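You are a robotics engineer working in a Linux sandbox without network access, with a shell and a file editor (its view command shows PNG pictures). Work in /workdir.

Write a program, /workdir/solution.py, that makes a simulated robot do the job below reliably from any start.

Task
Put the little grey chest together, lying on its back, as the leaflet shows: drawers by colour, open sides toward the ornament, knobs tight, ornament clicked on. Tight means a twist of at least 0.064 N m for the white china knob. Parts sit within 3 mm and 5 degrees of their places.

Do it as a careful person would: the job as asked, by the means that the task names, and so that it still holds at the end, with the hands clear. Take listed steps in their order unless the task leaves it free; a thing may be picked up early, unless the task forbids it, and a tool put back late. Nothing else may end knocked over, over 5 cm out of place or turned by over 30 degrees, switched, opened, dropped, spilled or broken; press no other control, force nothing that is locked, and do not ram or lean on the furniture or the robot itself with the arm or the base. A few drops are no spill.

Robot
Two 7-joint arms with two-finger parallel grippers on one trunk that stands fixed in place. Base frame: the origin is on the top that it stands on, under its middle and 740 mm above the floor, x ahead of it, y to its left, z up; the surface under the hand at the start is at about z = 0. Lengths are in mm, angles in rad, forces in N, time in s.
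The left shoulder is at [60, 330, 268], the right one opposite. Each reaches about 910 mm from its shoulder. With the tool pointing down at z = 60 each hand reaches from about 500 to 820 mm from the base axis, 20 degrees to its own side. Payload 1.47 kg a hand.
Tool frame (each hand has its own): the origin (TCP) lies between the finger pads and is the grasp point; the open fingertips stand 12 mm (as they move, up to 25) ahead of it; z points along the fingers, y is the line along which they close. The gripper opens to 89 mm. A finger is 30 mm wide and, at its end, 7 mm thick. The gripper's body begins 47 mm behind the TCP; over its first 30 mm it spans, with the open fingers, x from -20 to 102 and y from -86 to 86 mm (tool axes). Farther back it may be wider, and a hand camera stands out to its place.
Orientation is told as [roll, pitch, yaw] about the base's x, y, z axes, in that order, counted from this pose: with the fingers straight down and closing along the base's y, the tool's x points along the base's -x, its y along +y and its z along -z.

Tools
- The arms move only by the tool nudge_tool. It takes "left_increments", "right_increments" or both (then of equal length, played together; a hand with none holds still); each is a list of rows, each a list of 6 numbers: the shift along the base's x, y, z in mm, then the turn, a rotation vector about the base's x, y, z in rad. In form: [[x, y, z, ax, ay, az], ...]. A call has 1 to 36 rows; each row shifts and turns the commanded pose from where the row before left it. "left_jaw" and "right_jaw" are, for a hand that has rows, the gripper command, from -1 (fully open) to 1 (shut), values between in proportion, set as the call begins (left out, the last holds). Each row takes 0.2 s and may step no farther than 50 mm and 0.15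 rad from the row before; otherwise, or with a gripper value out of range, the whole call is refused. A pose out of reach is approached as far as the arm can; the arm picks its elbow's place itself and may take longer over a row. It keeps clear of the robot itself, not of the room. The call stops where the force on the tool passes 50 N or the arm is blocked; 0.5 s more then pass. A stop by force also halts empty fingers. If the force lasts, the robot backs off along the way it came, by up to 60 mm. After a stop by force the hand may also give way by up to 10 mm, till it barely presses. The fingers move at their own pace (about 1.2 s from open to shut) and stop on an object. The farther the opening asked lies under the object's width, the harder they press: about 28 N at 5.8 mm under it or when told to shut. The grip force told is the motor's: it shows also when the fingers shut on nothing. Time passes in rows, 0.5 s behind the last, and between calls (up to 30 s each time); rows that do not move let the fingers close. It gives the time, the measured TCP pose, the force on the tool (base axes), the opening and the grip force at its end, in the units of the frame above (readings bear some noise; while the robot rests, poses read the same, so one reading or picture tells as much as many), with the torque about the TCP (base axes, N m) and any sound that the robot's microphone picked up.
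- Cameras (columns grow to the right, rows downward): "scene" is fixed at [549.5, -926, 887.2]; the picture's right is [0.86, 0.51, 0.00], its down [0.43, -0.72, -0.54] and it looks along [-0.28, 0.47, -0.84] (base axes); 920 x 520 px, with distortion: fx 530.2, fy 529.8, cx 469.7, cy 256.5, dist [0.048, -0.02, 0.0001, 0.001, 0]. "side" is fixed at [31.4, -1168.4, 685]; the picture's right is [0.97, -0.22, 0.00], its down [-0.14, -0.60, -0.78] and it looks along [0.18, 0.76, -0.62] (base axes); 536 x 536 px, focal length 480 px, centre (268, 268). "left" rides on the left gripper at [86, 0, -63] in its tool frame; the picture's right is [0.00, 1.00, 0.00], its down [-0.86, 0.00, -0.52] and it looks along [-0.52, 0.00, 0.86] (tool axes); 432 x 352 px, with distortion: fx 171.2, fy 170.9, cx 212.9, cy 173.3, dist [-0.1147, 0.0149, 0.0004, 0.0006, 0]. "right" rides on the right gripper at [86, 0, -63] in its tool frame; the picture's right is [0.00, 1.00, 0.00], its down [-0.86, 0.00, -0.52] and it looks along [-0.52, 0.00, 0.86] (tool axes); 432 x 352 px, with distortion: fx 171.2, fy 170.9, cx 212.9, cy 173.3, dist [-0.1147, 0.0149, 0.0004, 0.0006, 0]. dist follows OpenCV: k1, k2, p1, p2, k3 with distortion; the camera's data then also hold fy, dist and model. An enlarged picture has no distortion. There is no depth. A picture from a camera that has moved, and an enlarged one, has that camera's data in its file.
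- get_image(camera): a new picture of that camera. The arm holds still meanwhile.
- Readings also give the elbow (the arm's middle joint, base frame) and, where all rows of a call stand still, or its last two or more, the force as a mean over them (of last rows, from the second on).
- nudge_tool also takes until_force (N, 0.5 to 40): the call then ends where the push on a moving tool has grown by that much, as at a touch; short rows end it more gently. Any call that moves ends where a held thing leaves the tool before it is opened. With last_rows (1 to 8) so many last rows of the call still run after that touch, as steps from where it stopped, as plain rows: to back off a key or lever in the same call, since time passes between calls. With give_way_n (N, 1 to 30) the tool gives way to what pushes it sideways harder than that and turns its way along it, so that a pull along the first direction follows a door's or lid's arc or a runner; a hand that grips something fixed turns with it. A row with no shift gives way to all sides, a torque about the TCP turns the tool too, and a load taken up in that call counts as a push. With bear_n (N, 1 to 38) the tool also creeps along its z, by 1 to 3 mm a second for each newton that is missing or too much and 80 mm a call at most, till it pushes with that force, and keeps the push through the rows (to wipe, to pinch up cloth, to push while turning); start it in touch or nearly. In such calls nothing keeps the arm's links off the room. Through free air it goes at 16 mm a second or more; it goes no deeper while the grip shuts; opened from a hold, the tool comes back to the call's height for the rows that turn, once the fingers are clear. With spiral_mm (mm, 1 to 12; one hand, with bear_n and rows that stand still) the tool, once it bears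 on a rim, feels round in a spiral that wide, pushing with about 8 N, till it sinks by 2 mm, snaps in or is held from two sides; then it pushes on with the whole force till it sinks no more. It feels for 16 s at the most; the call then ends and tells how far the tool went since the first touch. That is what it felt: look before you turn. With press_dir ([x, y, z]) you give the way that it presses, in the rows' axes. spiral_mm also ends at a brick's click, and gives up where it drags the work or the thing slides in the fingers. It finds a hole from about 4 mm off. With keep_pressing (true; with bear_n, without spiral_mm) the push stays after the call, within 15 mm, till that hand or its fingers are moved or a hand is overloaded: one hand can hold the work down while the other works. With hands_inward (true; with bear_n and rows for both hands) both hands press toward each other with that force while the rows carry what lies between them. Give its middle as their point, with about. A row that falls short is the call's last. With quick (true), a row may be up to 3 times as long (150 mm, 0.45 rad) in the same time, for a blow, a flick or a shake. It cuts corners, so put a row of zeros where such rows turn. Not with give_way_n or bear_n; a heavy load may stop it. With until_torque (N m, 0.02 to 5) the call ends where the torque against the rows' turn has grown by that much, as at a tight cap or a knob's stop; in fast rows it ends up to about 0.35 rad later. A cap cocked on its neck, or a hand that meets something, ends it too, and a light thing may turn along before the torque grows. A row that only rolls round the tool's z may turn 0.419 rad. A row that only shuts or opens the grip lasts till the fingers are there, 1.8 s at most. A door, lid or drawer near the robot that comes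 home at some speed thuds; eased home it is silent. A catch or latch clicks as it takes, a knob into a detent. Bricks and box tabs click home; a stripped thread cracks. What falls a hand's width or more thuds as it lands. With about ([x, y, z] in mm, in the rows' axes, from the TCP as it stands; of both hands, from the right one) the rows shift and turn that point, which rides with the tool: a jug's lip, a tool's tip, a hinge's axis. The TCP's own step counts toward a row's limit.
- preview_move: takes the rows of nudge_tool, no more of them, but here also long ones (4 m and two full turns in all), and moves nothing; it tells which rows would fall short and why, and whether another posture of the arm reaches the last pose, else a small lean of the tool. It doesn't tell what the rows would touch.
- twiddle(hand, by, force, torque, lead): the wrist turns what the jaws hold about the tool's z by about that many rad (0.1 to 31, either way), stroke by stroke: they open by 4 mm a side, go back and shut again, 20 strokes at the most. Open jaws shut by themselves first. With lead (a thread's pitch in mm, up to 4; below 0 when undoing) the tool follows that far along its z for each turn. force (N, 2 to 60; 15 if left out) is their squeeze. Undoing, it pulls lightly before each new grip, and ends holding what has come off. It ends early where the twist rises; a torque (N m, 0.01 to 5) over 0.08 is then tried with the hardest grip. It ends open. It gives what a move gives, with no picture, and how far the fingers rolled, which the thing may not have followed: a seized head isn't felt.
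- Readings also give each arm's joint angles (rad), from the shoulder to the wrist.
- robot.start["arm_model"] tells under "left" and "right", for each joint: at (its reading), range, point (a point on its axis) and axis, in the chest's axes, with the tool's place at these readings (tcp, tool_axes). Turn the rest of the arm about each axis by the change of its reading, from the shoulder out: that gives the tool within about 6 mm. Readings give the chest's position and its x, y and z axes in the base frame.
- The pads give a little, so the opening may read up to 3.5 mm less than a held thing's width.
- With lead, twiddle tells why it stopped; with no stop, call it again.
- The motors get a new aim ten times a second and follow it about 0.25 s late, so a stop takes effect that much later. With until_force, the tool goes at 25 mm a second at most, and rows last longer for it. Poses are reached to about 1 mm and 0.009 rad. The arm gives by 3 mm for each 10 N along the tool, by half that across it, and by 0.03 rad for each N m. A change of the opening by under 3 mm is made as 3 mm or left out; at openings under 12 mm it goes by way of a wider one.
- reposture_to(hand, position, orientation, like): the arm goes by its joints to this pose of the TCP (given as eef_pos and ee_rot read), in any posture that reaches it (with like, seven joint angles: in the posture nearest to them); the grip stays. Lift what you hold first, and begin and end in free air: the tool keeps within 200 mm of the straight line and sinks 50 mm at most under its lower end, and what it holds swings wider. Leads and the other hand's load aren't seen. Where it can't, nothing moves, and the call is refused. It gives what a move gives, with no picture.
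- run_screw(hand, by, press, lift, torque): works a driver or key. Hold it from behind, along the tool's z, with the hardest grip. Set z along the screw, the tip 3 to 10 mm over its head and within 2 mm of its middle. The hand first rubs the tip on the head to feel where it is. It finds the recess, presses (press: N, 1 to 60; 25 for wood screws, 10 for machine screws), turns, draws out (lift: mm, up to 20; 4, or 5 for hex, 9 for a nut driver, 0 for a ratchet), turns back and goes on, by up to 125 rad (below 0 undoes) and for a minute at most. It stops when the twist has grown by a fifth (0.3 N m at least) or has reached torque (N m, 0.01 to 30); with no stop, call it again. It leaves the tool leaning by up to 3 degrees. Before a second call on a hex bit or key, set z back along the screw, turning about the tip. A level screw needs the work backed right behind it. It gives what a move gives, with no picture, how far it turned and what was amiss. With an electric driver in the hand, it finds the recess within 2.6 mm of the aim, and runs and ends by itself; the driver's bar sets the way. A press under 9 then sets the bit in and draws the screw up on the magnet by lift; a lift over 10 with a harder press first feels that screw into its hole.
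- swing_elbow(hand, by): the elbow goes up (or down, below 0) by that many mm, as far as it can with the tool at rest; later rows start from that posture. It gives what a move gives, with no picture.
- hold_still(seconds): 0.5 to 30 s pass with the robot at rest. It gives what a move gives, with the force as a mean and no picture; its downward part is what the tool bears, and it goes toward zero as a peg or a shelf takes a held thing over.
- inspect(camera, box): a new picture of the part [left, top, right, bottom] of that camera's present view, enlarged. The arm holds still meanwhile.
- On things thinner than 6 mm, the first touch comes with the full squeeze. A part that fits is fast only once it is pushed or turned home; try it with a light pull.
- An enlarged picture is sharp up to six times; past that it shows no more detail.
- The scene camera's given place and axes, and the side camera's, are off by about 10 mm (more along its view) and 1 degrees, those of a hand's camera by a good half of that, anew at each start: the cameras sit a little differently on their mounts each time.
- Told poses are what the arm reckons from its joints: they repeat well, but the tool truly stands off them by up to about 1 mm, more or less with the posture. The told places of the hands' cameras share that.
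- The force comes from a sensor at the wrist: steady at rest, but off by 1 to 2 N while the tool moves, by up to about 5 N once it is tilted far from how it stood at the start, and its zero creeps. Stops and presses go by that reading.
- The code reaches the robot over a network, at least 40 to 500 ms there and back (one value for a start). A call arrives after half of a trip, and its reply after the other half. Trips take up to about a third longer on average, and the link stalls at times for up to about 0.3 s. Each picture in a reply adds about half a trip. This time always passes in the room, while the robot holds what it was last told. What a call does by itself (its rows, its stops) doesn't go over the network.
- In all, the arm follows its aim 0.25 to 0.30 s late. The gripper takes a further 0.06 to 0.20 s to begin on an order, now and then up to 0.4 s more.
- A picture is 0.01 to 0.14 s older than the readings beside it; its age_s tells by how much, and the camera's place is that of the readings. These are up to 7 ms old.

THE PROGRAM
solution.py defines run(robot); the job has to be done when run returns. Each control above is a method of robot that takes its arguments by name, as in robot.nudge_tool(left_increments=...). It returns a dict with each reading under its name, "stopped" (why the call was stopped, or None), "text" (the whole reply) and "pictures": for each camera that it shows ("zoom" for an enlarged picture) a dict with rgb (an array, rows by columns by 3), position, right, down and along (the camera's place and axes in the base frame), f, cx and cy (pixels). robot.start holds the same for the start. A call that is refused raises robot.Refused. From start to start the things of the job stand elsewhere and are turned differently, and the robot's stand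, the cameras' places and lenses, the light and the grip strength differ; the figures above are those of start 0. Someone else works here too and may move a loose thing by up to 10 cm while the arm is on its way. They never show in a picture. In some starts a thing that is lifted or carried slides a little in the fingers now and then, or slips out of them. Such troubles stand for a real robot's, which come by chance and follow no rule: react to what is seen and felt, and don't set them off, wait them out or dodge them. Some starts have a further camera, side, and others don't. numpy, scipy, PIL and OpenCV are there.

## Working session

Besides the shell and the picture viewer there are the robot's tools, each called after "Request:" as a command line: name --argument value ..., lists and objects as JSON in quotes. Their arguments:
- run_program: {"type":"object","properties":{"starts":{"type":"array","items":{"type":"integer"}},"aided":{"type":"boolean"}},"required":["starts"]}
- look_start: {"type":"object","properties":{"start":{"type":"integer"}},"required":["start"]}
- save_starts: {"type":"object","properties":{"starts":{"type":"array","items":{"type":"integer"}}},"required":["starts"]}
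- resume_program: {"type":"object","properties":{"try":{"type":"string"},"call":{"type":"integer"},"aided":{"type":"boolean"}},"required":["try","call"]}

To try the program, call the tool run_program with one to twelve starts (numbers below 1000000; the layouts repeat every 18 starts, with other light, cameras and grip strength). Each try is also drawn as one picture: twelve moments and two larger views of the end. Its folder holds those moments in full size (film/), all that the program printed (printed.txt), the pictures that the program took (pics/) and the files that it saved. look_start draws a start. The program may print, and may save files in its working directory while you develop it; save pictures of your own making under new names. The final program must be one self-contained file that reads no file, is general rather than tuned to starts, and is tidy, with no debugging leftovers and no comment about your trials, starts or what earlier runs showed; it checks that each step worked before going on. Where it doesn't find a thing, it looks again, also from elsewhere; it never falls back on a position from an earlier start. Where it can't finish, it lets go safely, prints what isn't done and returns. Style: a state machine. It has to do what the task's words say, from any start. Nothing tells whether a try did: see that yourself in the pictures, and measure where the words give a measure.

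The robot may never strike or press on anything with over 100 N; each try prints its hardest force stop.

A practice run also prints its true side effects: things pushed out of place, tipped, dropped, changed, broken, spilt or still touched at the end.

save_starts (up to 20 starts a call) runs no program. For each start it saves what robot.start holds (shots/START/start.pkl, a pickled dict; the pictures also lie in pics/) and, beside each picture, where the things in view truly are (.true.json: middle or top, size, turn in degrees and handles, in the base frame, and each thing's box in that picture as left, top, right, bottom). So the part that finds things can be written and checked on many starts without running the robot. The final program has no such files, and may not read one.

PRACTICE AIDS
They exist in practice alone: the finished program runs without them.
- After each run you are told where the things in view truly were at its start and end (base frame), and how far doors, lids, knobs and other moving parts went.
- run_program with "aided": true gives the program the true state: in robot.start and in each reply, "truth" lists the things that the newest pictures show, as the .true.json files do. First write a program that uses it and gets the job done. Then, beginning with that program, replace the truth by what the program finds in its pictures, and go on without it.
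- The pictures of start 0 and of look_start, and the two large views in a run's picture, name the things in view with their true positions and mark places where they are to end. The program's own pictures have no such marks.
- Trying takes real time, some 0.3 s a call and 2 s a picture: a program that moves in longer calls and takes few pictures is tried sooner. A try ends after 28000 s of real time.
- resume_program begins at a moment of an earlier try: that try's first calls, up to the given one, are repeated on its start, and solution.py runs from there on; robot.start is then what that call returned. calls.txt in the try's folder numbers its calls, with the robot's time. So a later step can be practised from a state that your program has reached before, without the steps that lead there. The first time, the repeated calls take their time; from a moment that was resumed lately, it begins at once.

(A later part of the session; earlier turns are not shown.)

```bash
cd /workdir; cat src/32_find.py src/35_fit.py
```

```text
# ---------------------------------------------------------------- finding things from above

TABLE = np.array([[-80.0, -1000.0], [640.0, 860.0]])


def ramp(values, low, high):
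    return np.clip((values - low) / (high - low), 0, 1)


def table_tone(view):
    """The logarithm of the table's colour in a view."""
    pixels = np.stack(np.meshgrid(np.arange(4, view.size[0], 8), np.arange(4, view.size[1], 8)), axis=-1)
    rays, eye = view.rays(pixels), view.pose[:3, 3]
    places = eye + rays * (eye[2] / np.maximum(-rays[:, 2:], 0.05))
    on_table = view.sees(places) & (places[:, 0] > TABLE[0, 0]) & (places[:, 0] < 480) & (rays[:, 2] < -0.5)
    tones = np.log(view.sample(pixels).reshape(-1, 3)[on_table if on_table.sum() > 50 else slice(None)] + 3)
    apart = tones[:, None] - tones[::5]
    alike = (np.ptp(apart, axis=2) < 0.06) & (abs(apart[..., 1]) < 0.2)
    plain = np.exp(-np.ptp(tones[::5], axis=1) / 0.4) * np.exp(2 * tones[::5, 1])
    return np.median(tones[alike[:, np.argmax(alike.sum(axis=0) * plain)]], axis=0)


def likeness(tones, colour):
    """How much each pixel, given against the table's colour, looks like the named colour."""
    red, blue, light = tones[..., 0] - tones[..., 1], tones[..., 2] - tones[..., 1], tones.mean(axis=-1)
    if colour == "table":
        return ramp(-np.hypot(red, blue + 0.02), -0.14, -0.08) * ramp(light, -0.75, -0.55) * ramp(-light, -0.3, -0.2)
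    if colour == "grey":
        return np.exp(-((red + 0.03) ** 2 + (blue - 0.12) ** 2) / 0.025) * ramp(-light, 0.15, 0.35)
    if colour == "white":
        around = cv2.medianBlur(np.clip(light * 100 + 128, 0, 255).astype(np.uint8), 31) / 100 - 1.28
        return ramp(light - np.maximum(around, -0.5), 0.03, 0.22) * ramp(-np.hypot(red - 0.02, blue - 0.02), -0.16, -0.08)
    wanted = complex(*COLOURS[colour])
    ratio = (red + 1j * blue) / wanted
    return np.exp(-(np.angle(ratio) / 0.3) ** 2) * ramp(abs(ratio), 0.4, 0.7)


def edge_field(image, faint):
    """Each pixel's edge as a vector of twice its angle, of length 1 where the edge is clear."""
    gx, gy = (cv2.Scharr(image, cv2.CV_32F, dx, 1 - dx, scale=1 / 32).reshape(*image.shape[:2], -1) for dx in (1, 0))
    total = (gx * gx + gy * gy).sum(axis=2) + faint ** 2
    return np.array([(gx * gx - gy * gy).sum(axis=2) / total, 2 * (gx * gy).sum(axis=2) / total])


class Plan:
    """The views laid over each other on a level plane, where whatever lies in that plane is sharp."""

    def __init__(self, views, height, region=TABLE, cell=2.0):
        self.cell, self.origin = cell, region[0]
        xs, ys = (np.arange(low, high, cell) for low, high in region.T)
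        self.places = np.stack(np.meshgrid(xs, ys, [height]), axis=-1)[:, :, 0]
        self.layers = []
        for view in views:
            to_eye = view.pose[:3, 3] - self.places
            away = np.linalg.norm(to_eye, axis=2)
            weight = view.sees(self.places) * (np.maximum(to_eye[..., 2], 0) / away) ** 2 * (300 / away) ** 2
            if weight.max() > 0.01:
                tones = np.log(view.sample(view.pixels(self.places)) + 3) - table_tone(view)
                self.layers.append((tones.astype(np.float32), weight.astype(np.float32)))
        self.weight = sum(weight for _, weight in self.layers) + np.full(self.places.shape[:2], 0.005, np.float32)
        self.edges = self.mean(lambda tones: edge_field(tones, 0.012 * cell)) + np.zeros((2, 1, 1), np.float32)

    def mean(self, measure):
        return sum(measure(tones) * weight for tones, weight in self.layers) / self.weight

    def stencil(self, shape, pose):
        """The shape's top, seen from above in this pose."""
        pieces = [put(pose, piece) for piece in shape.pieces()]
        half = int((max(np.linalg.norm(piece[:, :2], axis=1).max() for piece in pieces) + 14) / self.cell)
        fine = np.zeros((8 * half + 4, 8 * half + 4), np.uint8)
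        for piece in pieces:
            if piece[:, 2].max() > self.places[0, 0, 2] - 9:
                corners = np.rint((piece[:, :2] / self.cell + half) * 4 + 1.5).astype(np.int32)
                cv2.fillConvexPoly(fine, cv2.convexHull(corners), 255)
        return cv2.resize(fine, None, fx=0.25, fy=0.25, interpolation=cv2.INTER_AREA).astype(np.float32) / 255

    def match(self, shape, rest, colour, yaws, count):
        """The best places for a shape that lies as in `rest`, as (score, pose), the best first."""
        coloured = np.float32(self.mean(lambda tones: likeness(tones, colour)))
        best, best_yaw = np.full(coloured.shape, -1.0), np.zeros(coloured.shape)
        for yaw in yaws:
            top = self.stencil(shape, flat(0, 0, 0, yaw) @ rest)
            away = ndimage.distance_transform_edt(~ndimage.binary_fill_holes(ndimage.binary_closing(top > 0.3)))
            ring = np.float32((away * self.cell > 3) & (away * self.cell < 13))
            lines = edge_field(cv2.GaussianBlur(top, (0, 0), 0.8), 0.15)
            score = cv2.filter2D(coloured, -1, top / top.sum() - 0.7 * ring / ring.sum())
            outline_score = sum(cv2.filter2D(np.float32(seen), -1, wanted / np.hypot(*lines).sum())
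                                for seen, wanted in zip(self.edges, lines))
            score = np.sqrt(np.maximum(score, 0) * np.maximum(outline_score, 0))
            best_yaw[score > best], best = yaw, np.maximum(score, best)
        peaks = np.argwhere((best == ndimage.maximum_filter(best, int(30 / self.cell))) & (best > 0.1))
        peaks = sorted(map(tuple, peaks), key=lambda at: -best[at])[:count]
        return [(best[at], flat(*self.places[at][:2], 0, best_yaw[at]) @ rest) for at in peaks]


# ---------------------------------------------------------------- fitting a shape to its edges

STANDING = np.array([7, 7, 1.5, 0.004, 0.004, 0.14])    # how far off a standing thing's guessed pose may be
MOUNT_SLACK = np.array([6, 6, 12, 0.015, 0.015, 0.015])
POSE_SLACK = np.array([0.3, 0.3, 0.3, 0.001, 0.001, 0.001])


def hidden(points, eye, shape):
    """Which points, given in a shape's frame, the shape hides from the eye."""
    if not len(shape.lines):
        steps = points[:, None] + np.arange(2.0, 30)[:, None] * unit(eye - points)[:, None]
        head = shape.rounds[0][::72]
        reach = np.interp(steps[..., 2], head[:, 2], head[:, 0] - 0.3, left=-1, right=-1)
        return (np.hypot(steps[..., 0], steps[..., 1]) < reach).any(axis=1)
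    ray = np.where(abs(eye - points) < 1e-9, 1e-9, eye - points)
    covered = np.zeros(len(points), bool)
    for low, high in shape.boxes:
        one, other = (low + 0.2 - points) / ray, (high - 0.2 - points) / ray
        enters, leaves = np.minimum(one, other).max(axis=1), np.maximum(one, other).min(axis=1)
        covered |= (leaves > np.maximum(enters, 0)) & (enters < 1)
    return covered


def spread_along(path, pixels, least):
    """Points along a path, five pixels apart in the picture."""
    run = np.r_[0, np.cumsum(np.linalg.norm(np.diff(pixels, axis=0), axis=1))]
    count = int(np.clip(run[-1] / 5, least, 250)) if run[-1] > 4 else 0
    marks = (np.arange(count) + 0.5) * run[-1] / max(count, 1)
    return np.stack([np.interp(marks, run, values) for values in path.T], axis=1)


def outline(view, camera, shape, pose, others):
    """Points on a shape's visible edges, in its frame, and the edges' directions there."""
    eye = put(inverse(pose), camera[:3, 3])
    points, tangents = [], []
    paths = np.linspace(shape.lines[:, 0], shape.lines[:, 1], 9, axis=1)
    for path, pixels in zip(paths, view.pixels(put(pose, paths), camera)):
        points.append(spread_along(path, pixels, 3))
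        tangents.append(np.tile(unit(path[-1] - path[0]), (len(points[-1]), 1)))
    for body in shape.rounds:
        pixels = view.pixels(put(pose, body), camera).astype(np.float32)
        loop = cv2.convexHull(pixels, returnPoints=False).ravel()
        loop = np.r_[loop, loop[0]]
        points.append(spread_along(body[loop], pixels[loop], 10))
        tangents.append(unit(np.roll(points[-1], -1, axis=0) - np.roll(points[-1], 1, axis=0)))
    points, tangents = np.vstack(points), np.vstack(tangents)
    places = put(pose, points)
    seen = view.sees(places, 5) & ~hidden(points, eye, shape)
    for other, other_pose in others:
        back = inverse(other_pose)
        seen &= ~hidden(put(back, places), put(back, camera[:3, 3]), other)
    return points[seen], tangents[seen]


class Edges:
    """A shape's edges as one view should show them, and how they move with each small change."""

    def __init__(self, view, camera, shape, pose, others, hinge):
        self.view = view
        points, tangents = outline(view, camera, shape, pose, others)
        places = put(pose, points)
        self.pixels = view.pixels(places, camera)
        slopes = np.stack([view.pixels(places + 0.01 * axis, camera) - self.pixels for axis in np.eye(3)], axis=2) * 100
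        self.along = unit(np.einsum("nij,nj->ni", slopes, tangents @ pose[:3, :3].T))
        self.across = self.along[:, ::-1] * [-1, 1]
        pull = np.einsum("ni,nij->nj", self.across, slopes)
        self.scale = np.linalg.norm(pull, axis=1)
        self.by_pose, self.by_camera = self.slope(places, pull, hinge), -self.slope(places, pull, camera)

    def slope(self, places, pull, axes):
        """Pixels for each mm along and rad about these axes; a slope too faint to be trusted is left out."""
        local = pull @ axes[:3, :3]
        local[abs(local) < 0.12 * self.scale[:, None]] = 0
        return np.hstack([local, np.cross(put(inverse(axes), places), local)])

    def strength(self, offsets):
        """The picture's contrast across each edge, at these offsets in pixels from it."""
        line = self.pixels[:, None] + self.across[:, None] * offsets[..., None]
        change = 0
        for aside in (-1.5, 0, 1.5):
            at = line + aside * self.along[:, None]
            for axis, gradient in enumerate(self.view.gradients):
                change = change + self.view.sample(at, gradient, cv2.INTER_CUBIC) * self.across[:, axis, None, None]
        return np.linalg.norm(change, axis=2) / (3 * self.view.grain)

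    def nearest(self, reach):
        """The offset of the likeliest true edge within so many mm, and how clear that edge is."""
        span = np.maximum(reach * self.scale, 2.0)[:, None]
        steps = np.linspace(-1, 1, 25)
        contrast = self.strength(span * steps)
        peaks = (contrast[:, 1:-1] > contrast[:, :-2]) & (contrast[:, 1:-1] >= contrast[:, 2:])
        merit = np.sqrt(contrast[:, 1:-1]) * peaks * np.exp(-1.5 * steps[1:-1] ** 2)
        best, each = merit.argmax(axis=1) + 1, np.arange(len(contrast))
        before, at, after = (contrast[each, best + k] for k in (-1, 0, 1))
        fraction = np.clip(0.5 * (before - after) / np.minimum(before - 2 * at + after, -1e-9), -1, 1)
        return span[:, 0] * (steps[best] + fraction / 12), np.clip(at / 2 - 0.5, 0, 1) * (merit.max(axis=1) > 0)


def twist(change):
    return frame(change[:3], turn(change[3:]))


def best_shift(all_edges, slack, size):
    """Tries a grid of shifts and turns in the three loosest directions and returns the best one."""
    extent = slack * [1, 1, 1, size, size, size]
    loose = [i for i in np.argsort(-extent)[:3] if extent[i] > 2]
    grid = np.zeros((15 ** len(loose), 6))
    grid[:, loose] = np.array(list(itertools.product(np.linspace(-1.4, 1.4, 15), repeat=len(loose)))) * slack[loose]
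    reach, merit = 2.5 * extent.max(), np.zeros(len(grid))
    for edges in all_edges:
        contrast = edges.strength(edges.scale[:, None] * np.linspace(-reach, reach, 121))
        peaks = (contrast >= ndimage.maximum_filter1d(contrast, 3, axis=1)) * np.clip(contrast / 4 - 0.25, 0, 1)
        peaks = np.minimum(ndimage.gaussian_filter1d(peaks, 3.5, axis=1) * 8.8, 1)
        some = np.arange(len(peaks))[::len(peaks) // 400 + 1]
        moved = grid @ (edges.by_pose[some] / edges.scale[some, None]).T
        merit += peaks[some, np.clip(np.rint(moved / reach * 60 + 60), 0, 120).astype(int)].sum(axis=1)
    return grid[np.argmax(merit * (1 - 0.01 * ((grid / slack) ** 2).sum(axis=1)))]


@dataclass
class Fit:
    pose: np.ndarray
    support: float = 0.0       # the share of the visible edges, upright and level alike, that the pictures bear out
    count: int = 0             # how many edge points were visible
    mount: np.ndarray = None

    @property
    def evidence(self):
        return (self.support - 0.45) * self.count


def fit(views, shape, guess, slack=STANDING, others=(), hinge=None, calibrate=False):
    """Moves a shape from a guess till its edges lie on those in the views.

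    `slack` tells how far it may shift along and turn about the axes of `hinge`.
    With `calibrate`, the mount of the views' camera is fitted too.
    """
    hinge = frame(put(guess, shape.middle)) if hinge is None else hinge
    held = inverse(hinge) @ guess
    spread = np.concatenate([slack] + ([MOUNT_SLACK] + [POSE_SLACK] * len(views) if calibrate else []))
    state, size = np.zeros(len(spread)), norm((shape.high - shape.low)[:2]) / 2

    def edges_now():
        moved, found = hinge @ twist(state[:6]), []
        for i, view in enumerate(views):
            camera = view.pose @ twist(state[6:12] + state[12 + 6 * i:18 + 6 * i]) if calibrate else view.pose
            edges = Edges(view, camera, shape, moved @ held, others, moved)
            edges.index = i
            found += [edges] if len(edges.pixels) >= 6 else []
        return found

    state[:6] = best_shift(edges_now(), slack, size) if not calibrate else 0
    result = Fit(guess)
    for reach in (12, 12, 4, 3, 2, 1.5, 1, 1) if calibrate else (2.5, 1.5, 1, 0.8):
        slopes, offsets, clear, noise, all_edges = [], [], [], [], edges_now()
        for edges in all_edges:
            slope = np.zeros((len(edges.pixels), len(state)))
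            slope[:, :6] = edges.by_pose
            if calibrate:
                slope[:, 6:12] = slope[:, 12 + 6 * edges.index:18 + 6 * edges.index] = edges.by_camera
            slopes.append(slope)
            if reach > 10:
                offsets.append(edges.by_pose @ best_shift([edges], STANDING * [1.3, 1.3, 1, 1, 1, 0.4], size))
                clear.append(np.ones(len(slope)))
            else:
                for found, value in zip((offsets, clear), edges.nearest(reach)):
                    found.append(value)
            noise.append(np.hypot(0.35, 0.12 * edges.scale))
        if not slopes:
            return Fit(guess)
        slope, offset, clear, noise = np.vstack(slopes), *map(np.concatenate, (offsets, clear, noise))
        borne = np.minimum(2 * clear, 1) * (abs(offset) < 2.5 * noise)
        upright = np.concatenate([abs(edges.across[:, 0]) > 0.7 for edges in all_edges])
        support = np.average(borne, weights=np.where(upright, (~upright).sum(), upright.sum()) + 3)
        step = np.zeros(len(state))
        for _ in range(6):
            weight = 0.2 * clear / noise ** 2 / (1 + ((offset - slope @ step) / (noise * (1 + reach))) ** 2) ** 2
            normal = slope.T @ (slope * weight[:, None]) + np.diag(spread ** -2.0)
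            step = np.linalg.solve(normal, slope.T @ (weight * offset) - state / spread ** 2)
        state += step
        result = Fit(hinge @ twist(state[:6]) @ held, support, len(borne))
    result.mount = views[0].mount @ twist(state[6:12]) if calibrate else None
    return result
```

```bash
cd /workdir; cat src/40_bench.py src/50_plan.py src/55_crew.py
```

```text
# ---------------------------------------------------------------- what is known of the bench

NEARLY = STANDING * [1, 1, 0.3, 0.5, 0.5, 0.4]          # for a thing that has been seen before
FIRM = STANDING * [0.15, 0.15, 0.5, 0.4, 0.4, 0.06]     # for a thing whose pose is all but known


def region_round(pose, reach):
    return np.clip(pose[:2, 3] + [[-reach], [reach]], *TABLE)


def nearest_views(views, shape, pose, count=3):
    middle = put(pose, [shape.middle])
    showing = [view for view in views if view.sees(middle, 12)[0]]
    return sorted(showing, key=lambda view: norm(view.pose[:3, 3] - middle[0]))[:count]


class Bench:
    """Where the chest and its parts were last seen."""

    def __init__(self, bases):
        self.bases = bases
        self.chest = None
        self.parts = leaflet()
        self.free_spots = []

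    def assembly(self, without=None):
        return joined([(CHEST, np.eye(4))] + [(part.kind.shape, part.seat) for part in self.parts
                                              if part.seated and part is not without])

    def loose(self, without=None):
        return [(part.kind.shape, part.pose) for part in self.parts
                if not part.seated and part.pose is not None and part is not without]

    def things(self, without=None):
        return ([] if self.chest is None else [(self.assembly(without), self.chest)]) + self.loose(without)

    def find_chest(self, views, region=TABLE):
        """Looks for the chest in these views and tells whether it is there."""
        shape = self.assembly()
        found = Plan(views, RIM, region, 4).match(CHEST, np.eye(4), "grey", np.arange(0, math.tau, 0.08), 3)
        fits = [fit(nearest_views(views, shape, pose, 1), shape, pose, STANDING * [1.5, 1.5, 3, 1, 1, 0.5])
                for score, pose in found if score > 0.75 * found[0][0]]
        best = max(fits, key=lambda one: one.support, default=None)
        note("   chest", np.array([s for s, _ in found]), np.array([f.support for f in fits]))  #DEV
        if best and best.support > 0.5:
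            self.chest = slid(np.eye(4), best.pose)
        return bool(best and best.support > 0.5)

    def taken(self, place, part):
        """Whether a place lies within the outline of some other thing or of an arm's base."""
        for shape, pose in self.things(part):
            local = put(inverse(pose), place)[:2]
            if (local > shape.low[:2] - 8).all() and (local < shape.high[:2] + 8).all():
                return True
        return any(norm((place - base)[:2]) < 80 for base in self.bases)

    def best_fit(self, part, views, guess, slack=STANDING):
        """Fits a part near a guess, trying each way round that looks alike from above."""
        upright, middle = guess[2, 2] > 0.99, frame(put(guess, part.kind.shape.middle))
        count = (4 if part.kind is DRAWERS else 1) if upright else 2
        guesses = [middle @ flat(0, 0, 0, k * math.tau / count) @ inverse(middle) @ guess for k in range(count)]
        slack = slack if upright else np.maximum(slack, [0, 0, 1.5, 0.04, 0.04, 0])
        fits = [(fit(views, part.kind.shape, pose, slack, self.things(part)), pose) for pose in guesses]
        best, pose = max(fits, key=lambda one: one[0].evidence)
        best.pose = slid(pose, best.pose)
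        return best

    def find(self, part, views, region, rests, plans=None):
        """Looks in these views for a loose part that lies in one of these ways, and tells whether it is there.

        `plans` stores the views' plans by their height.
        """
        kind, shape, found, plans = part.kind, part.kind.shape, [], {} if plans is None else plans
        for rest in rests:
            top = round(put(rest, np.vstack(shape.pieces()[kind is DRAWERS:]))[:, 2].max() - 3 * (kind is KNOBS))
            plans[top] = plans.get(top) or Plan(views, top, region)
            yaws = [0] if kind is KNOBS and abs(rest[2, 2]) > 0.99 else np.arange(0, math.pi, 4 / shape.high[0])
            found += plans[top].match(shape, rest, part.colour, yaws, 14)
        found = [(score * ramp(-norm(pose[:3, 3] - self.chest[:3, 3]), -1500, -450), pose, put(pose, shape.middle))
                 for score, pose in found]
        found = sorted((one for one in found if one[0] > 0.4 and not self.taken(one[2], part)), key=lambda one: -one[0])
        while found:
            score, alike = found[0][0], [one for one in found if norm((one[2] - found[0][2])[:2]) < 28]
            found = [one for one in found if not any(one is other for other in alike)]
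            fits = [self.best_fit(part, nearest_views(views, shape, pose), pose) for _, pose, _ in alike]
            best = max(fits, key=lambda one: one.evidence + 0.06 * one.count * (one.pose[2, 2] > 0.99))
            note("   find", part.name, [(round(a[0], 2), round(f.support, 2), f.count, f.pose[2, :3].round(1).tolist()) for a, f in zip(alike, fits)])  #DEV
            if best.support > max(0.3, 1.05 - score) and not self.taken(put(best.pose, shape.middle), part):
                part.pose = best.pose
                return True
        return False

    def map_free_spots(self, views):
        """Notes the places on the bench that are bare for a good way round."""
        plan = Plan(views, 0, np.array([[100.0, -700.0], [480.0, 700.0]]), 5)
        bare = ndimage.distance_transform_edt(plan.mean(lambda tones: likeness(tones, "table")) > 0.45) * plan.cell
        spots = plan.places[::6, ::6][bare[::6, ::6] > 35]
        self.free_spots = sorted(spots, key=lambda spot: norm(spot - [300, 0, 0]))


# ---------------------------------------------------------------- choosing an arm and a grip

LEANS = (0, 0.3, -0.3, 0.55, -0.55, 0.8, -0.8, -1.05)


def grips(pose, holds, leans=(0,)):
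    """The ways to take a part that lies in this pose, as (hold, the tool's pose in the part's frame)."""
    for hold, side, lean in itertools.product(holds, (-math.pi / 2, math.pi / 2), leans):
        across = pose[:3, :3] @ hold.across
        if abs(across[2]) < 0.15:
            pinch = pointing_down(put(pose, hold.centre), bearing(across) + side, lean)
            yield hold, inverse(pose) @ pinch @ frame(Z * (6 - fingertips_ahead(hold.width)))


def lean_of(pose):
    return math.acos(np.clip(-pose[2, 2], -1, 1))


def at_entry(part, seat, twin=0.0):
    """A part's pose as it first meets a seat."""
    return seat @ flat(0, 0, part.kind.entry - part.seat[2, 3], twin)


@dataclass
class Errand:
    """How a part is to be taken, and where it is then put: into its seat or aside on the bench."""
    hold: Hold
    grip: np.ndarray
    pick: Reach
    place: Reach = None
    twin: float = 0.0
    aside: np.ndarray = None

    @property
    def merit(self):
        """Room at both ends counts for it; turning the joints, above all rolling the forearm over, against."""
        return self.pick.merit + self.place.merit - abs(self.pick.joints - self.place.joints) @ [1, 1, 1, 1, 8, 1, 1]


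class Planner:
    """Finds errands that the arms have room for."""

    def __init__(self, arms, bench):
        self.arms, self.bench = arms, bench
        self.parked = {arm: arm.solve(pointing_down(arm.base + 500 * heading(2.3 * arm.side) + 330 * Z,
                                                    2.3 * arm.side), 0.0) for arm in arms}
        self.failed = []    # reaches that the arm could not follow

    def other(self, arm):
        return self.arms[arm is self.arms[0]]

    def room(self, arm, things):
        return Room(arm, self.other(arm), self.parked[self.other(arm)], things)

    def reach(self, room, goal, opening, beyond=(), like=0.0, rolls=Arm.ROLLS):
        """Like Room.reach, but with the forearm's roll near `like`, and not in a way that has failed before."""
        nearby = [old for old in self.failed if old.arm is room.arm and apart(old.goal, goal, 0) < 25
                  and norm(old.goal[:3, 2] - goal[:3, 2]) < 0.2]
        rolls = [roll for roll in rolls[:5 if goal[2, 2] < -0.99 else None]
                 if sum(1 + (apart(old.goal, goal, 100) < 40) for old in nearby if abs(old.joints[4] - roll) < 1) < 2]
        reach = room.reach(goal, opening, beyond, sorted(rolls, key=lambda roll: abs(roll - like) > 2))
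        if reach:
            reach.merit -= 15 * len(nearby)
        return reach

    def to_seat(self, part, errand, known=None):
        """The errand with the best way on into the part's seat, or None; `known` stores the ways by their turn."""
        room, like = self.room(errand.pick.arm, self.bench.loose(part)), errand.pick.joints[4]
        errands, known = [], {} if known is None else known
        rolls = Arm.ROLLS[:3 if part.kind is KNOBS else None]       # rolled over, the wrist has no room to screw
        for twin in part.kind.twins:
            goal = at_entry(part, self.bench.chest @ part.seat, twin) @ errand.grip
            key = round(math.degrees(yaw_of(goal))) % 360, round(like)
            if key not in known:
                beyond = [shifted(goal, Z * max(part.seat[2, 3] - part.kind.entry, -55))]
                beyond += [beyond[0] @ flat(0, 0, 0, roll) for roll in (0.6, 1.2, 1.8, 2.5) if part.kind is KNOBS]
                known[key] = self.reach(room, goal, errand.hold.opening, beyond, like, rolls)
            errands += [replace(errand, place=known[key], twin=twin, aside=None)] if known[key] else []
        return max(errands, default=None, key=lambda one: one.merit)

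    def straight(self, part, pose):
        """The best errand that takes a part from this pose right into its seat, or None."""
        errands = []
        for arm in self.arms if pose[2, 2] > 0.99 else ():
            room, known = self.room(arm, self.bench.things(part)), {}
            for hold, grip in grips(pose, part.kind.holds):
                pick = self.reach(room, pose @ grip, hold.opening)
                errands.append(pick and self.to_seat(part, Errand(hold, grip, pick), known))
        return max(filter(None, errands), default=None, key=lambda one: one.merit)

    def to_bench(self, part, errand, rest):
        """The errand with a way on to a free spot, where the part is to lie in this rest, or None."""
        room, shape = self.room(errand.pick.arm, self.bench.things(part)), part.kind.shape
        spots = [spot for spot in self.bench.free_spots if min(norm(spot - base) for base in room.bases) > 230
                 and room.gap(np.array([[*spot[:2], 30, 0]])) > 55]
        for spot in spots[:14]:
            errands = []
            for yaw in np.arange(8) * math.tau / 8:
                pose = flat(*spot, yaw) @ rest
                if room.gap(np.c_[put(pose, shape.corners), np.zeros(8)]) > 25:
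                    place = self.reach(room, pose @ errand.grip, errand.hold.opening, like=errand.pick.joints[4])
                    errands += [replace(errand, place=place, aside=pose)] if place else []
            for best in sorted(errands, key=lambda one: -one.merit)[:2]:
                if rest[2, 2] < 0.99 or self.straight(part, best.aside):
                    return best
        return None

    def by_way_of_bench(self, part):
        """The best errand that brings a part out into the open, and nearer to upright if it has toppled, or None."""
        kind, choices = part.kind, []
        turns = max(kind.rests, key=lambda rest: unit(rest[0]) @ part.pose[2, :3])[1]
        rests = [kind.shape.lying(up) for up, left in kind.rests if left == max(turns - 1, 0)]
        for arm in self.arms:
            room, itself = self.room(arm, self.bench.things(part)), self.room(arm, [(kind.shape, part.pose)])
            for (hold, deepest), rest in itertools.product(grips(part.pose, kind.holds + kind.spare_holds, LEANS), rests):
                if abs(rest[2, :3] @ hold.across) > 0.15 or lean_of(rest @ deepest) > 1.2:
                    continue
                for back in (0, 3, 5):
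                    grip = deepest @ frame(-Z * back)
                    pick = self.reach(room, part.pose @ grip, hold.opening)
                    if pick and itself.gap(carried(pick.goal, hand_balls(hold.opening))) > 1:
                        cost = 8 * (lean_of(pick.goal) ** 2 + lean_of(rest @ grip) ** 2) + back
                        choices.append((pick.merit - cost - 8 * (hold in kind.spare_holds), Errand(hold, grip, pick), rest))
                        break
        errands = (self.to_bench(part, *choice[1:]) for choice in sorted(choices, key=lambda one: -one[0])[:10])
        return next(filter(None, errands), None)

    def errand(self, part):
        errand = self.straight(part, part.pose)
        if not errand or errand.pick.merit < 5:
            detour = self.by_way_of_bench(part)
            if detour and (not errand or detour.pick.merit > errand.pick.merit + 15):
                errand = detour
        if not errand:
            self.failed.clear()
            raise Lost(f"no hand has room to take the {part.name} to its seat")
        return errand


# ---------------------------------------------------------------- looking and crossing

# From where a hand looks over its half of the bench: x, distance from the middle, side of its camera.
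STATIONS = [(240, 580, math.pi), (380, 700, 0), (380, 380, 0), (380, 90, 0), (250, 130, math.pi)]


class Crew:
    """Both arms, with what they know of the bench: they take pictures and get about above it."""

    def __init__(self, robot):
        self.robot = robot
        self.arms = [Arm(robot, name) for name in ("left", "right")]
        self.bench = Bench([arm.base for arm in self.arms])
        self.planner = Planner(self.arms, self.bench)

    def robot_balls(self):
        return np.vstack([arm.body() for arm in self.arms])

    def look(self, arm, masked=()):
        """A picture of a hand's camera, in which the robot and these further balls are left out."""
        picture = self.robot.get_image(camera=arm.name)["pictures"][arm.name]
        arm.view = View(picture, arm.mount, np.vstack([self.robot_balls(), *masked]))
        return arm.view

    def look_closely(self, arm, points):
        """Enlarged pictures of the part of the last one that shows these points; two if it is tall."""
        size, views = arm.view.size, []
        pixels = np.clip(arm.view.pixels(points), 0, size)
        low, high = pixels.min(axis=0), pixels.max(axis=0)
        width, height = (high - low) / size
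        count = 2 if height > max(0.5, 1.5 * width) else 1
        half = size / 2 * np.clip(max(width, height / count), 0.18, 0.8)
        for k in range(count):
            middle = np.clip(low + (high - low) * [0.5, (k + 0.5) / count], half, size - half)
            box = np.rint(np.r_[middle - half, middle + half]).astype(int).tolist()
            picture = self.robot.inspect(camera=arm.name, box=box)["pictures"]["zoom"]
            views.append(View(picture, arm.mount, self.robot_balls()))
        return views

    def look_from(self, arm, pose):
        """A picture with the tool in this pose, or None if the arm has no room for that."""
        joints = next((joints for joints in (arm.solve(pose, roll) for roll in Arm.ROLLS[:3])
                       if joints is not None), None)
        room = self.planner.room(arm, self.bench.things(arm.load))
        if joints is None or (room.gaps(joints, hand_balls(89)) < 15).any():
            return None
        self.park(self.planner.other(arm))
        try:
            self.cross(arm, joints, pose)
        except Blocked:
            return None
        return self.look(arm, carried(arm.pose, arm.load_balls()))

    def look_round(self, arm, place, sides):
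        """Pictures of a place from close above, with the camera on these sides of it as seen from the arm's base."""
        toward = bearing(place - arm.base)
        for side in toward + np.array(sides):
            poses = (shifted(pointing_down(place, side, lean) @ frame(-Z * 135),
                             25 * heading(side) - back * heading(toward) + 20 * Z * (back > 0))
                     for lean, back in itertools.product((0, 0.3), (0, 70, 140, 210)))
            yield from itertools.islice(filter(None, (self.look_from(arm, pose) for pose in poses)), 1)

    def stations(self, arm):
        return [pointing_down((x, y * arm.side, 330), side) for x, y, side in STATIONS]

    def sweep(self, last):
        """Ever more pictures of the bench, beginning near a pose, each time with the region that they cover."""
        stations = sorted(((arm, pose) for arm in self.arms for pose in self.stations(arm)),
                          key=lambda station: norm(station[1][:3, 3] - last[:3, 3]))
        views = []
        for some, region in ((stations[:2], region_round(last, 260)), (stations[2:4], region_round(last, 400)),
                             (sorted(stations[4:], key=lambda station: station[1][1, 3]), TABLE)):
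            views += filter(None, [self.look_from(*station) for station in some])
            yield views, region

    def rise(self, arm):
        """Takes a hand back up the way it came down."""
        reach = arm.way_in
        if reach:
            sunk = put(inverse(reach.near), arm.pose[:3, 3])[2]
            if sunk > 5:
                arm.move(shifted(arm.aim, -sunk * reach.near[:3, 2]), 14)
            if norm(reach.high[:3, 3] - arm.pose[:3, 3]) > 20:
                arm.move(frame(reach.high[:3, 3], arm.aim[:3, :3]))
        arm.way_in = None

    def cross(self, arm, joints, goal=None):
        """Brings an arm to a posture high above the bench."""
        self.rise(arm)
        other = self.planner.other(arm)
        room = Room(arm, other, other.joints, self.bench.things(arm.load))
        balls = np.vstack([hand_balls(arm.width), arm.load_balls()])
        for passed in range(3):
            for way in itertools.islice(room.ways(joints, balls), passed, passed + 1):
                with suppress(self.robot.Refused):
                    for posture in way:
                        arm.reposture(posture, goal if posture is joints else None)
                    return
        raise Blocked(f"the {arm.name} arm finds no way across")

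    def park(self, arm):
        if abs(arm.joints - self.planner.parked[arm]).max() > 0.3:
            self.cross(arm, self.planner.parked[arm])

    @contextmanager
    def following(self, reach):
        """Notes a reach as failed if the arm is blocked meanwhile."""
        try:
            yield
        except Blocked:
            self.planner.failed.append(reach)
            raise

    def come_near(self, reach):
        """Brings a hand down to where it stands off from a pose."""
        arm = reach.arm
        self.park(self.planner.other(arm))
        with self.following(reach):
            self.cross(arm, reach.joints, reach.high)
            rows = [difference(b, a).tolist() for a, b in ((arm.aim, reach.near), (reach.near, reach.goal))]
            if self.robot.preview_move(**{f"{arm.name}_increments": rows}).get(f"{arm.name} hand would fall short"):
                raise Blocked(f"the {arm.name} arm cannot go down from this posture")
            arm.way_in = reach
            left = reach.high[:3, 3] - reach.near[:3, 3]
            if norm(left) > 70:
                arm.go(shifted(reach.near, 40 * unit(left)))
            if norm(left) > 15:
                arm.go(reach.near, 10, until_force=15)
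```

```bash
cd /workdir; cat src/60_job.py
```

```text
# ---------------------------------------------------------------- the job

# By how much the aim is shifted, in the seat's axes, at each try to enter it.
TRIES = [(0, 0), (0, 0), (0, 0.8), (0, -0.8), (0.9, 0), (-0.9, 0), (0.7, 0.7), (-0.7, -0.7), (0.7, -0.7), (-0.7, 0.7)]
# How a part may have shifted in the fingers: the slack, its swing about the pads, and by what support that has to win.
SHIFTS = [((2.1, 2.1, 0.3, 0.001, 0.002, 0.004), 0, 0), ((2.1, 2.1, 6, 0.001, 0.004, 0.004), 0, 0.05),
          *(((6, 0.5, 6, 0.001, 0.04, 0.004), swing, 0.15 + abs(swing)) for swing in (0, -0.1, 0.1))]
TIGHT = 0.12        # N m, well over the 0.064 that is asked
THREAD = 1.0        # the pitch of the knobs' studs
SAG = 0.3           # mm by which an arm gives for each newton along the tool
PATIENCE = 12       # setbacks with one part before the job is given up


class State(Enum):
    SURVEY = auto()
    NEXT = auto()
    PICK = auto()
    CARRY = auto()
    AIM = auto()
    INSERT = auto()
    TIGHTEN = auto()
    CLICK = auto()
    CHECK = auto()
    SET_ASIDE = auto()
    RECOVER = auto()
    FIND_PART = auto()
    FIND_CHEST = auto()
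    REROUTE = auto()
    REVISIT = auto()
    PULL_OUT = auto()
    FINISH = auto()
    STOP = auto()


class Job(Crew):
    """The state machine: each state is the method of its name and returns the next state."""

    def __init__(self, robot):
        super().__init__(robot)
        self.part = self.errand = self.arm = None
        self.seat = None        # the part's seat as last sighted from the working hand
        self.tries = 0          # to enter that seat
        self.snapped = False    # whether the part has been heard to snap in
        self.setbacks = []      # with this part, each with the state in which it came

    def run(self, state=State.SURVEY):
        while state is not State.STOP:
            snapshot(self, state)  #DEV
            try:
                state = getattr(self, state.name.lower())()
            except (Setback, self.robot.Refused) as trouble:
                print(f"{state.name}: {trouble}")
                note(f"!!! {state.name}: {trouble}")  #DEV
                self.setbacks.append((state, type(trouble)))
                state = State.RECOVER
        missing = [part.name for part in self.bench.parts if not part.done]
        print("Not done: " + ", ".join(missing) if missing else "The chest is put together.")

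    # ---- getting to know the bench

    def survey(self):
        """Looks over the bench, fits the cameras to the chest and finds the parts."""
        for arm in self.arms:
            x, y, _ = arm.pose[:3, 3]
            arm.move(frame((min(x, 400), y, 340), arm.pose[:3, :3]), 40)
        for arm in sorted(self.arms, key=lambda arm: arm.side * arm.pose[1, 3]):
            self.park(arm)
        views = {arm: list(filter(None, [self.look_from(arm, pose) for pose in self.stations(arm)]))
                 for arm in self.arms}
        everything = sum(views.values(), [])
        if not self.bench.find_chest(everything):
            raise Setback("the chest is not in sight")
        nearer, farther = sorted(self.arms, key=lambda arm: norm(arm.base - self.bench.chest[:3, 3]))
        self.calibrate(nearer, views[nearer], STANDING * [1, 1, 0.3, 0.3, 0.3, 1])
        self.calibrate(farther, views[farther], np.array([0.6, 0.6, 0.5, 0.002, 0.002, 0.003]))
        plans = {}
        for part in self.bench.parts:
            self.bench.find(part, everything, TABLE, part.kind.all_rests()[:1], plans)
        self.bench.map_free_spots(everything)
        return State.NEXT

    def calibrate(self, arm, survey_views, slack):
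        """Finds how a camera truly sits on its hand, from pictures of the chest taken all round it."""
        views = list(self.look_round(arm, put(self.bench.chest, Z * RIM), (0, 1.5, 3.0, -1.5)))
        views += [view for view in survey_views if view.sees(put(self.bench.chest, CHEST.corners)).sum() >= 6]
        result = fit(views, CHEST, self.bench.chest, slack, calibrate=True)
        note("   mount", arm.name, len(views), round(result.support, 2), result.mount[:3, 3].round(2), (1e3 * turn_of(result.mount[:3, :3])).round(1), result.pose[:3, 3].round(2))  #DEV
        if result.support < 0.6:
            raise Setback(f"the {arm.name} camera's pictures of the chest do not agree")
        arm.mount = result.mount
        self.bench.chest = slid(self.bench.chest, result.pose)
        for view in survey_views:
            view.mount = arm.mount

    def next(self):
        """Turns to the leaflet's next part."""
        self.part = next((part for part in self.bench.parts if not part.done), None)
        self.tries, self.snapped, self.setbacks = 0, False, []
        return State.PICK if self.part else State.FINISH

    # ---- taking a part

    def pick(self):
        """Looks at the part from close by, closes the fingers on it and lifts it."""
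        part, shape = self.part, self.part.kind.shape
        if part.pose is None:
            return State.FIND_PART
        errand = self.errand = self.planner.errand(part)
        arm = self.arm = errand.pick.arm
        note("   errand", arm.name, errand.pick.joints.round(2), round(errand.pick.merit), round(errand.place.merit), errand.aside is not None, part.pose[:3, 3].round())  #DEV
        self.rise(arm)
        arm.set_opening(errand.hold.opening)
        self.come_near(errand.pick)
        planned, views = part.pose, [self.look(arm)]
        seen = self.bench.best_fit(part, views, planned, STANDING * [1, 1, 0.3, 1, 1, 1])
        note("   seen", round(seen.support, 2), seen.count, difference(seen.pose, planned).round(3))  #DEV
        if seen.support > 0.7:
            part.pose = seen.pose
        elif not self.bench.find(part, views, region_round(planned, 190),
                                 [shifted(planned, put(planned, shape.middle) * [-1, -1, 0])]):
            raise Lost(f"the {part.name} is not where it was")
        views += self.look_closely(arm, put(part.pose, shape.surround(14)))
        seen = Fit(part.pose)
        for slack in (NEARLY, NEARLY, FIRM):
            seen = fit(views, shape, seen.pose, slack, self.bench.things(part))
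        note("   close", round(seen.support, 2), seen.count, difference(seen.pose, part.pose).round(3))  #DEV
        if seen.support < 0.55:
            raise Lost(f"what lies there does not look like the {part.name}")
        part.pose = part.kind.nearest_twin(slid(part.pose, seen.pose), planned)
        if apart(part.pose, planned, 60) > 18:
            raise Setback(f"the {part.name} lies otherwise than it did")
        with self.following(errand.pick):
            arm.go(part.pose @ errand.grip @ frame(-Z * 32), 12, until_force=15)
            self.grasp(part.pose @ errand.grip)
        self.rise(arm)
        return State.CARRY if errand.aside is None else State.SET_ASIDE

    def grasp(self, goal):
        """Goes the last bit to a pose and closes the fingers on the part."""
        arm, part, hold = self.arm, self.part, self.errand.hold
        arm.go(goal, 4, until_force=6)
        arm.set_opening(0)
        note("   grip", arm.width, (inverse(goal) @ arm.pose)[:3, 3].round(2), arm.reading("force"))  #DEV
        if abs(arm.width - hold.width) > 3:
            width = arm.width
            arm.set_opening(hold.opening if width > 2 else 0)
            raise Lost(f"the fingers closed to {width:.0f} mm, not on the {part.name}")
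        held = inverse(self.errand.grip)
        held = shifted(held, (put(inverse(arm.pose) @ part.pose, hold.centre) - put(held, hold.centre)) * [1, 0, 1])
        arm.load, arm.gripped, arm.taken, arm.held = part, arm.width, held, held

    def set_aside(self):
        """Puts the part down on a free spot, to be taken again."""
        arm, errand = self.arm, self.errand
        self.come_near(errand.place)
        self.measure_grip([self.look(arm)])
        goal = errand.aside @ inverse(arm.held)
        if arm.move(shifted(goal, 10 * Z), 6, until_force=8):
            arm.move(shifted(goal, -3 * Z), 0.7, until_force=4)
        note("   aside", (inverse(goal) @ arm.pose)[:3, 3].round(2), arm.reading("force"), errand.aside[:3, 3].round())  #DEV
        self.part.pose, arm.load = errand.aside, None
        arm.set_opening(errand.hold.opening)
        return State.PICK

    # ---- putting it in

    def carry(self):
        """Brings the part over the chest and makes sure that the chest is still there."""
        self.come_near(self.errand.place)
        self.sight_chest([self.look(self.arm)], NEARLY)
        self.seat = self.bench.chest @ self.part.seat
        return State.AIM

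    def sight_chest(self, views, slack):
        """Fits the chest with what is in it to these views, and returns its pose as they show it."""
        arm, bench = self.arm, self.bench
        held = [(self.part.kind.shape, arm.pose @ arm.held)] if arm.load else []
        chest = fit(views, bench.assembly(), bench.chest, slack, held + bench.loose(self.part))
        note("   chest", round(chest.support, 2), chest.count, difference(chest.pose, bench.chest).round(3))  #DEV
        doubted_before = any(trouble is ChestLost for _, trouble in self.setbacks)
        if chest.support < (0.45 if doubted_before else 0.62):
            raise ChestLost("the chest is not where it was")
        bench.chest = slid(bench.chest, chest.pose)
        return chest.pose

    def entry_pose(self):
        """The tool's pose at which the held part meets its seat."""
        return at_entry(self.part, self.seat, self.errand.twin) @ inverse(self.arm.held)

    def aim(self):
        """Holds the part over its seat and measures both in the same pictures."""
        arm, kind = self.arm, self.part.kind
        for _ in range(3):
            known = self.measure_grip([self.look(arm)])
            if lean_of(self.entry_pose()) > 0.3:
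                raise Setback(f"the {self.part.name} has swung round in the fingers")
            arm.go(shifted(self.entry_pose(), Z * (kind.hover + 6 * (not known))), 12, until_force=10)
            views = [self.look(arm)]
            mouth = put(self.seat, kind.shape.corners) * [1, 1, 0] + Z * kind.entry
            views += self.look_closely(arm, np.vstack([put(arm.pose @ arm.held, kind.shape.surround(14)), mouth]))
            known = self.measure_grip(views)
            self.measure_seat(views)
            if known and apart(shifted(self.entry_pose(), Z * kind.hover), arm.pose, 70) < 4:
                return State.INSERT
        raise Setback(f"the {self.part.name} cannot be made out in the fingers")

    def measure_grip(self, views):
        """Finds how the part sits in the fingers, and tells whether it could be made out there."""
        arm, shape, fits = self.arm, self.part.kind.shape, []
        pads = arm.pose @ frame(Z * (fingertips_ahead(arm.width) - 6))
        for slack, swing, lead in SHIFTS[:None if len(shape.lines) else 2]:
            guess = pads @ frame(rotation=turn(Y * swing)) @ inverse(pads) @ arm.pose
            found = fit(views, shape, guess @ (arm.taken if lead < 0.1 else arm.held), np.array(slack), hinge=pads)
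            doubt = lead * (0.2 if self.tries % 3 == 2 else 2 if fits and apart(found.pose, fits[0][1].pose, 60) < 3 else 1)
            fits.append((found.support - doubt, found))
        best = max(fits, key=lambda one: one[0])[1]
        note("   held", [f[1] is best for f in fits].index(True), np.array([f[1].support for f in fits]).round(2), best.count, difference(inverse(arm.pose) @ fits[0][1].pose, arm.taken).round(3), difference(inverse(arm.pose) @ (fits[1][1] if best is fits[0][1] else best).pose, arm.taken).round(3))  #DEV
        if best.support > 0.35:
            arm.held = inverse(arm.pose) @ best.pose
        return best.support > 0.35

    def measure_seat(self, views):
        """Finds the part's seat: for a knob, the stud of its drawer."""
        arm, chest = self.arm, self.sight_chest(views, FIRM)
        seat = chest @ self.part.seat
        if self.part.kind is KNOBS:
            drawer = fit(views, DRAWER, seat @ frame(Z * (FLOOR - FRONT)), np.array([0.8, 0.8, 0.2, 0.001, 0.001, 0.015]),
                         [(KNOB, arm.pose @ arm.held), (self.bench.assembly(), chest)])
            note("   drawer", round(drawer.support, 2), drawer.count, difference(drawer.pose @ frame(Z * 70), seat).round(3))  #DEV
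            seat[:3, 3] = put(drawer.pose, Z * (FRONT - FLOOR))
        self.seat = flat(*seat[:3, 3], yaw_of(seat))

    def insert(self):
        """Lowers the part into its seat and lets go; where it catches, it is lifted and aimed anew."""
        arm, part, kind = self.arm, self.part, self.part.kind
        entry = shifted(self.entry_pose(), self.seat[:3, :2] @ TRIES[self.tries % len(TRIES)])
        top, free_torque = entry[2, 3], arm.reading("ft_torque")
        tips = put(entry, [(x, 0, fingertips_ahead(arm.width)) for x in (-15, 15)])[:, 2].min()
        way = min(tips - (self.seat[2, 3] - part.seat[2, 3]) - kind.floor, kind.entry - part.seat[2, 3] + 2)
        arm.settle(shifted(entry, 2.5 * Z), put(arm.held, kind.shape.corners[::2]), 0.5)
        note("   aimed", self.foot_error(), arm.reading("force"), arm.reading("ft_torque"))  #DEV
        arm.sink_to(top - min(way, 4), 0.6, until_force=3)
        caught = norm((arm.reading("ft_torque") - free_torque)[:2]) > 0.18 or top - arm.pose[2, 3] < 2.2
        note("   first", not caught, self.foot_error(), arm.reading("force"), arm.reading("ft_torque") - free_torque, bool(arm.reply["stopped"]))  #DEV
        if not caught or kind in (KNOBS, ORNAMENTS):
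            arm.sink_to(top - way, 2 if kind.home > 4 else 1, until_force=6)
            note("   down", self.foot_error(), arm.reading("force"), arm.reading("ft_torque") - free_torque, bool(arm.reply["stopped"]))  #DEV
        if top - arm.pose[2, 3] < kind.home:
            arm.sink_to(top + kind.hover, 5)
            self.tries += 1
            if self.tries % 7 == 0:
                raise Setback(f"the {part.name} does not go in")
            return State.AIM
        if arm.pose[2, 3] < top - way - 0.7:
            arm.sink_to(top - way, 2)
        part.seated, part.pose, arm.load = True, arm.pose @ arm.held, None
        if kind is not KNOBS:
            self.let_go()
        return self.fastening()

    def let_go(self):
        self.arm.load = None
        self.arm.set_opening(self.errand.hold.width + 10)

    def foot_error(self):  #DEV
        e = inverse(at_entry(self.part, self.seat, self.errand.twin)) @ self.arm.pose @ self.arm.held  #DEV
        return np.r_[e[:3, 3], 1e3 * turn_of(e[:3, :3])].round(1)  #DEV
  #DEV
    def fastening(self):
        """The state that follows once the part has been let go in its seat."""
        return {KNOBS: State.TIGHTEN, ORNAMENTS: State.CLICK}.get(self.part.kind, State.CHECK)

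    def tighten(self):
        """Screws the knob down till the wrist feels it tight."""
        arm, slide = self.arm, self.arm.held[2, 3] - inverse(self.errand.grip)[2, 3]
        for angle in (2, 12, 12, 12, 12, 12):
            reply = arm.call("twiddle", hand=arm.name, by=angle, lead=THREAD, torque=TIGHT)
            note("   twiddle", self.foot_error(), reply.get("fingers rolled"), reply.get("strokes"), reply["stopped"])  #DEV
            if "rose to the torque" in (reply["stopped"] or ""):
                return State.CHECK
            if reply["stopped"]:
                raise Blocked(f"the screwing stopped: {reply['stopped']}")
            height = max(arm.aim[2, 3] - slide, KNOBS.floor + fingertips_ahead(0))
            arm.go(pointing_down([*self.seat[:2, 3], height], yaw_of(self.errand.place.goal)), 4, until_force=15)
            arm.held, slide = inverse(self.errand.grip), 0
        raise Setback(f"the {self.part.name} does not come tight")

    def press(self, force=None):
        """Feels how far the part's top stands above its place, then pushes on it with this force, if any."""
        arm, part = self.arm, self.part
        x, opening = part.kind.press
        level = part.seat[2, 3] + part.kind.shape.high[2] + fingertips_ahead(opening)
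        clear = max(put(part.pose, part.kind.shape.corners)[:, 2].max() + fingertips_ahead(0), level) + 6
        arm.sink_to(max(clear, arm.aim[2, 3]), 10)
        arm.go(pointing_down(put(self.seat, x * X) * [1, 1, 0] + clear * Z, yaw_of(arm.aim)), 10, until_force=15)
        arm.set_opening(opening)
        arm.sink_to(level - 6, 1.5, until_force=4)
        proud = arm.pose[2, 3] - level
        part.pose = self.seat @ flat(0, 0, max(proud, 0), self.errand.twin)
        note("   press", force, round(proud, 2), arm.reading("force"))  #DEV
        if force:
            self.snapped |= "snap" in arm.rows([np.zeros(6)] * 10, bear_n=force)["text"]
            note("   pressed", round(arm.pose[2, 3] - level, 2), arm.reading("force"), self.snapped)  #DEV
            arm.sink_to(arm.aim[2, 3] + 4 + SAG * force, 5)
        return proud

    def click(self):
        """Presses the ornament onto its pegs till it snaps."""
        for force in (33, 38):
            if not self.snapped:
                self.press(force)
        if not self.snapped:
            raise Setback("the ornament did not click")
        return State.CHECK

    def check(self):
        """Feels whether the part's top is where it belongs, and pushes it home if it stands proud."""
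        part, proud = self.part, self.press()
        if proud > 2 and part.kind is not KNOBS:
            self.press(15)
            proud = self.press()
        if proud > 2:
            raise Setback(f"the {part.name} stands {proud:.0f} mm too high")
        if proud < -4:
            part.seated = False
            raise Lost(f"the {part.name} is not in its seat")
        part.done = True
        return State.NEXT

    # ---- when something goes wrong

    def recover(self):
        """Chooses what to do about the last setback."""
        part, (state, trouble) = self.part, self.setbacks[-1]
        if state is State.FINISH:
            return State.STOP
        if len(self.setbacks) > (PATIENCE if part else 3):
            return State.FINISH
        if part is None:
            return State.SURVEY
        if issubclass(trouble, ChestLost):
            return State.FIND_CHEST
        if self.arm and self.arm.load:
            return State.REROUTE
        if part.seated:
            if trouble is not Setback:
                self.planner.failed.append(self.errand.place)
            stuck = trouble is Setback and state is not State.PULL_OUT and not self.snapped
            return State.PULL_OUT if stuck else State.REVISIT
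        if issubclass(trouble, Lost) and state in (State.AIM, State.INSERT) and part.kind is not KNOBS:
            part.seated = True      # it may have dropped into its seat
            return self.fastening()
        return State.FIND_PART if issubclass(trouble, Lost) else State.PICK

    def find_part(self):
        """Looks for the part round where it was last seen, then farther afield, and at last from close by."""
        part, bench = self.part, self.bench
        last, part.pose = bench.chest if part.pose is None else part.pose, None
        for views, region in self.sweep(last):
            if bench.find(part, views, region, part.kind.all_rests()):
                found, close = part.pose, []
                note("   found", found[:3, 3].round(), found[2, :3].round(2))  #DEV
                arm = min(self.arms, key=lambda arm: abs(norm(arm.base - found[:3, 3]) - 350))
                for view in self.look_round(arm, put(found, part.kind.shape.middle), (0, 1.5)):
                    close += [view] + self.look_closely(arm, put(found, part.kind.shape.surround(30)))
                if not close or bench.find(part, close, region_round(found, 200), part.kind.all_rests()):
                    note("   found", part.pose[:3, 3].round(), part.pose[2, :3].round(2))  #DEV
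                    return State.PICK
                part.pose = None
        raise Lost(f"the {part.name} is not in sight")

    def find_chest(self):
        """Looks for the chest round where it was last seen, then farther afield."""
        self.rise(self.arm)
        if not any(self.bench.find_chest(*sight) for sight in self.sweep(self.bench.chest)):
            raise ChestLost("the chest is not in sight")
        return State.REROUTE

    def reroute(self):
        """Finds another way for the held part: to its seat, or to the bench to be taken anew."""
        part, errand, (state, _) = self.part, self.errand, self.setbacks[-1]
        if not self.arm.load:
            return State.REVISIT if part.seated else State.PICK
        up = Z if errand.aside is None else errand.aside[2, :3]
        ways = [lambda: self.planner.to_seat(part, errand)] if errand.aside is None else []
        ways.insert(0 if state is State.INSERT or len(self.setbacks) % 3 == 0 else 1,
                    lambda: self.planner.to_bench(part, errand, part.kind.shape.lying(up)))
        self.errand = next(filter(None, (way() for way in ways)), errand)
        return State.CARRY if self.errand.aside is None else State.SET_ASIDE

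    def straddle(self):
        """Feels for the part in its seat, and returns the pose in which the open fingers would have it between them."""
        arm, part = self.arm, self.part
        if self.press() < -4:
            part.seated = False
            raise Lost(f"the {part.name} is not in its seat")
        goal, arm.held = part.pose @ self.errand.grip, inverse(self.errand.grip)
        arm.sink_to(arm.pose[2, 3] + 8, 4)
        self.let_go()
        arm.go(shifted(goal, Z * (arm.aim[2, 3] - goal[2, 3])), 6, until_force=15)
        goal[2, 3] = max(goal[2, 3], part.kind.floor + fingertips_ahead(self.errand.hold.width))
        return goal

    def revisit(self):
        """Comes back, in another posture if need be, to a part that has been let go in its seat."""
        self.let_go()
        self.errand = self.planner.to_seat(self.part, self.errand) or self.errand
        self.carry()
        if self.part.kind is KNOBS:
            self.arm.go(self.straddle(), 4, until_force=6)
        return self.fastening()

    def pull_out(self):
        """Takes a part that has not gone home out of its seat again."""
        arm, part, kind, goal = self.arm, self.part, self.part.kind, self.straddle()
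        if kind is KNOBS:
            arm.go(goal, 4, until_force=6)
            for _ in range(2):
                if arm.call("twiddle", hand=arm.name, by=-22, lead=-THREAD)["stopped"]:
                    break
            goal, part.pose = arm.aim, arm.aim @ inverse(self.errand.grip)
        self.grasp(goal)
        if not arm.sink_to(self.entry_pose()[2, 3] + kind.hover, 3, until_force=12):
            self.let_go()
            raise Setback(f"the {part.name} holds fast")
        part.seated = False
        self.tries += 1
        return State.AIM

    def finish(self):
        """Puts down whatever is still held and takes the hands away."""
        arm, part = self.arm, self.part
        if arm and arm.load:
            with suppress(Setback, self.robot.Refused):
                self.errand = self.planner.to_bench(part, self.errand, part.kind.shape.lying(Z)) or self.errand
                if self.errand.aside is not None:
                    self.set_aside()
        if arm and arm.load:
            arm.load = None
            arm.sink_to(0, 4, until_force=4)
        if arm and part:
            self.let_go()
            arm.sink_to(max(arm.aim[2, 3], TRAVEL), 20)
            arm.way_in = None
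        for arm in self.arms:
            self.park(arm)
        return State.STOP


def run(robot):
    Job(robot).run()
```

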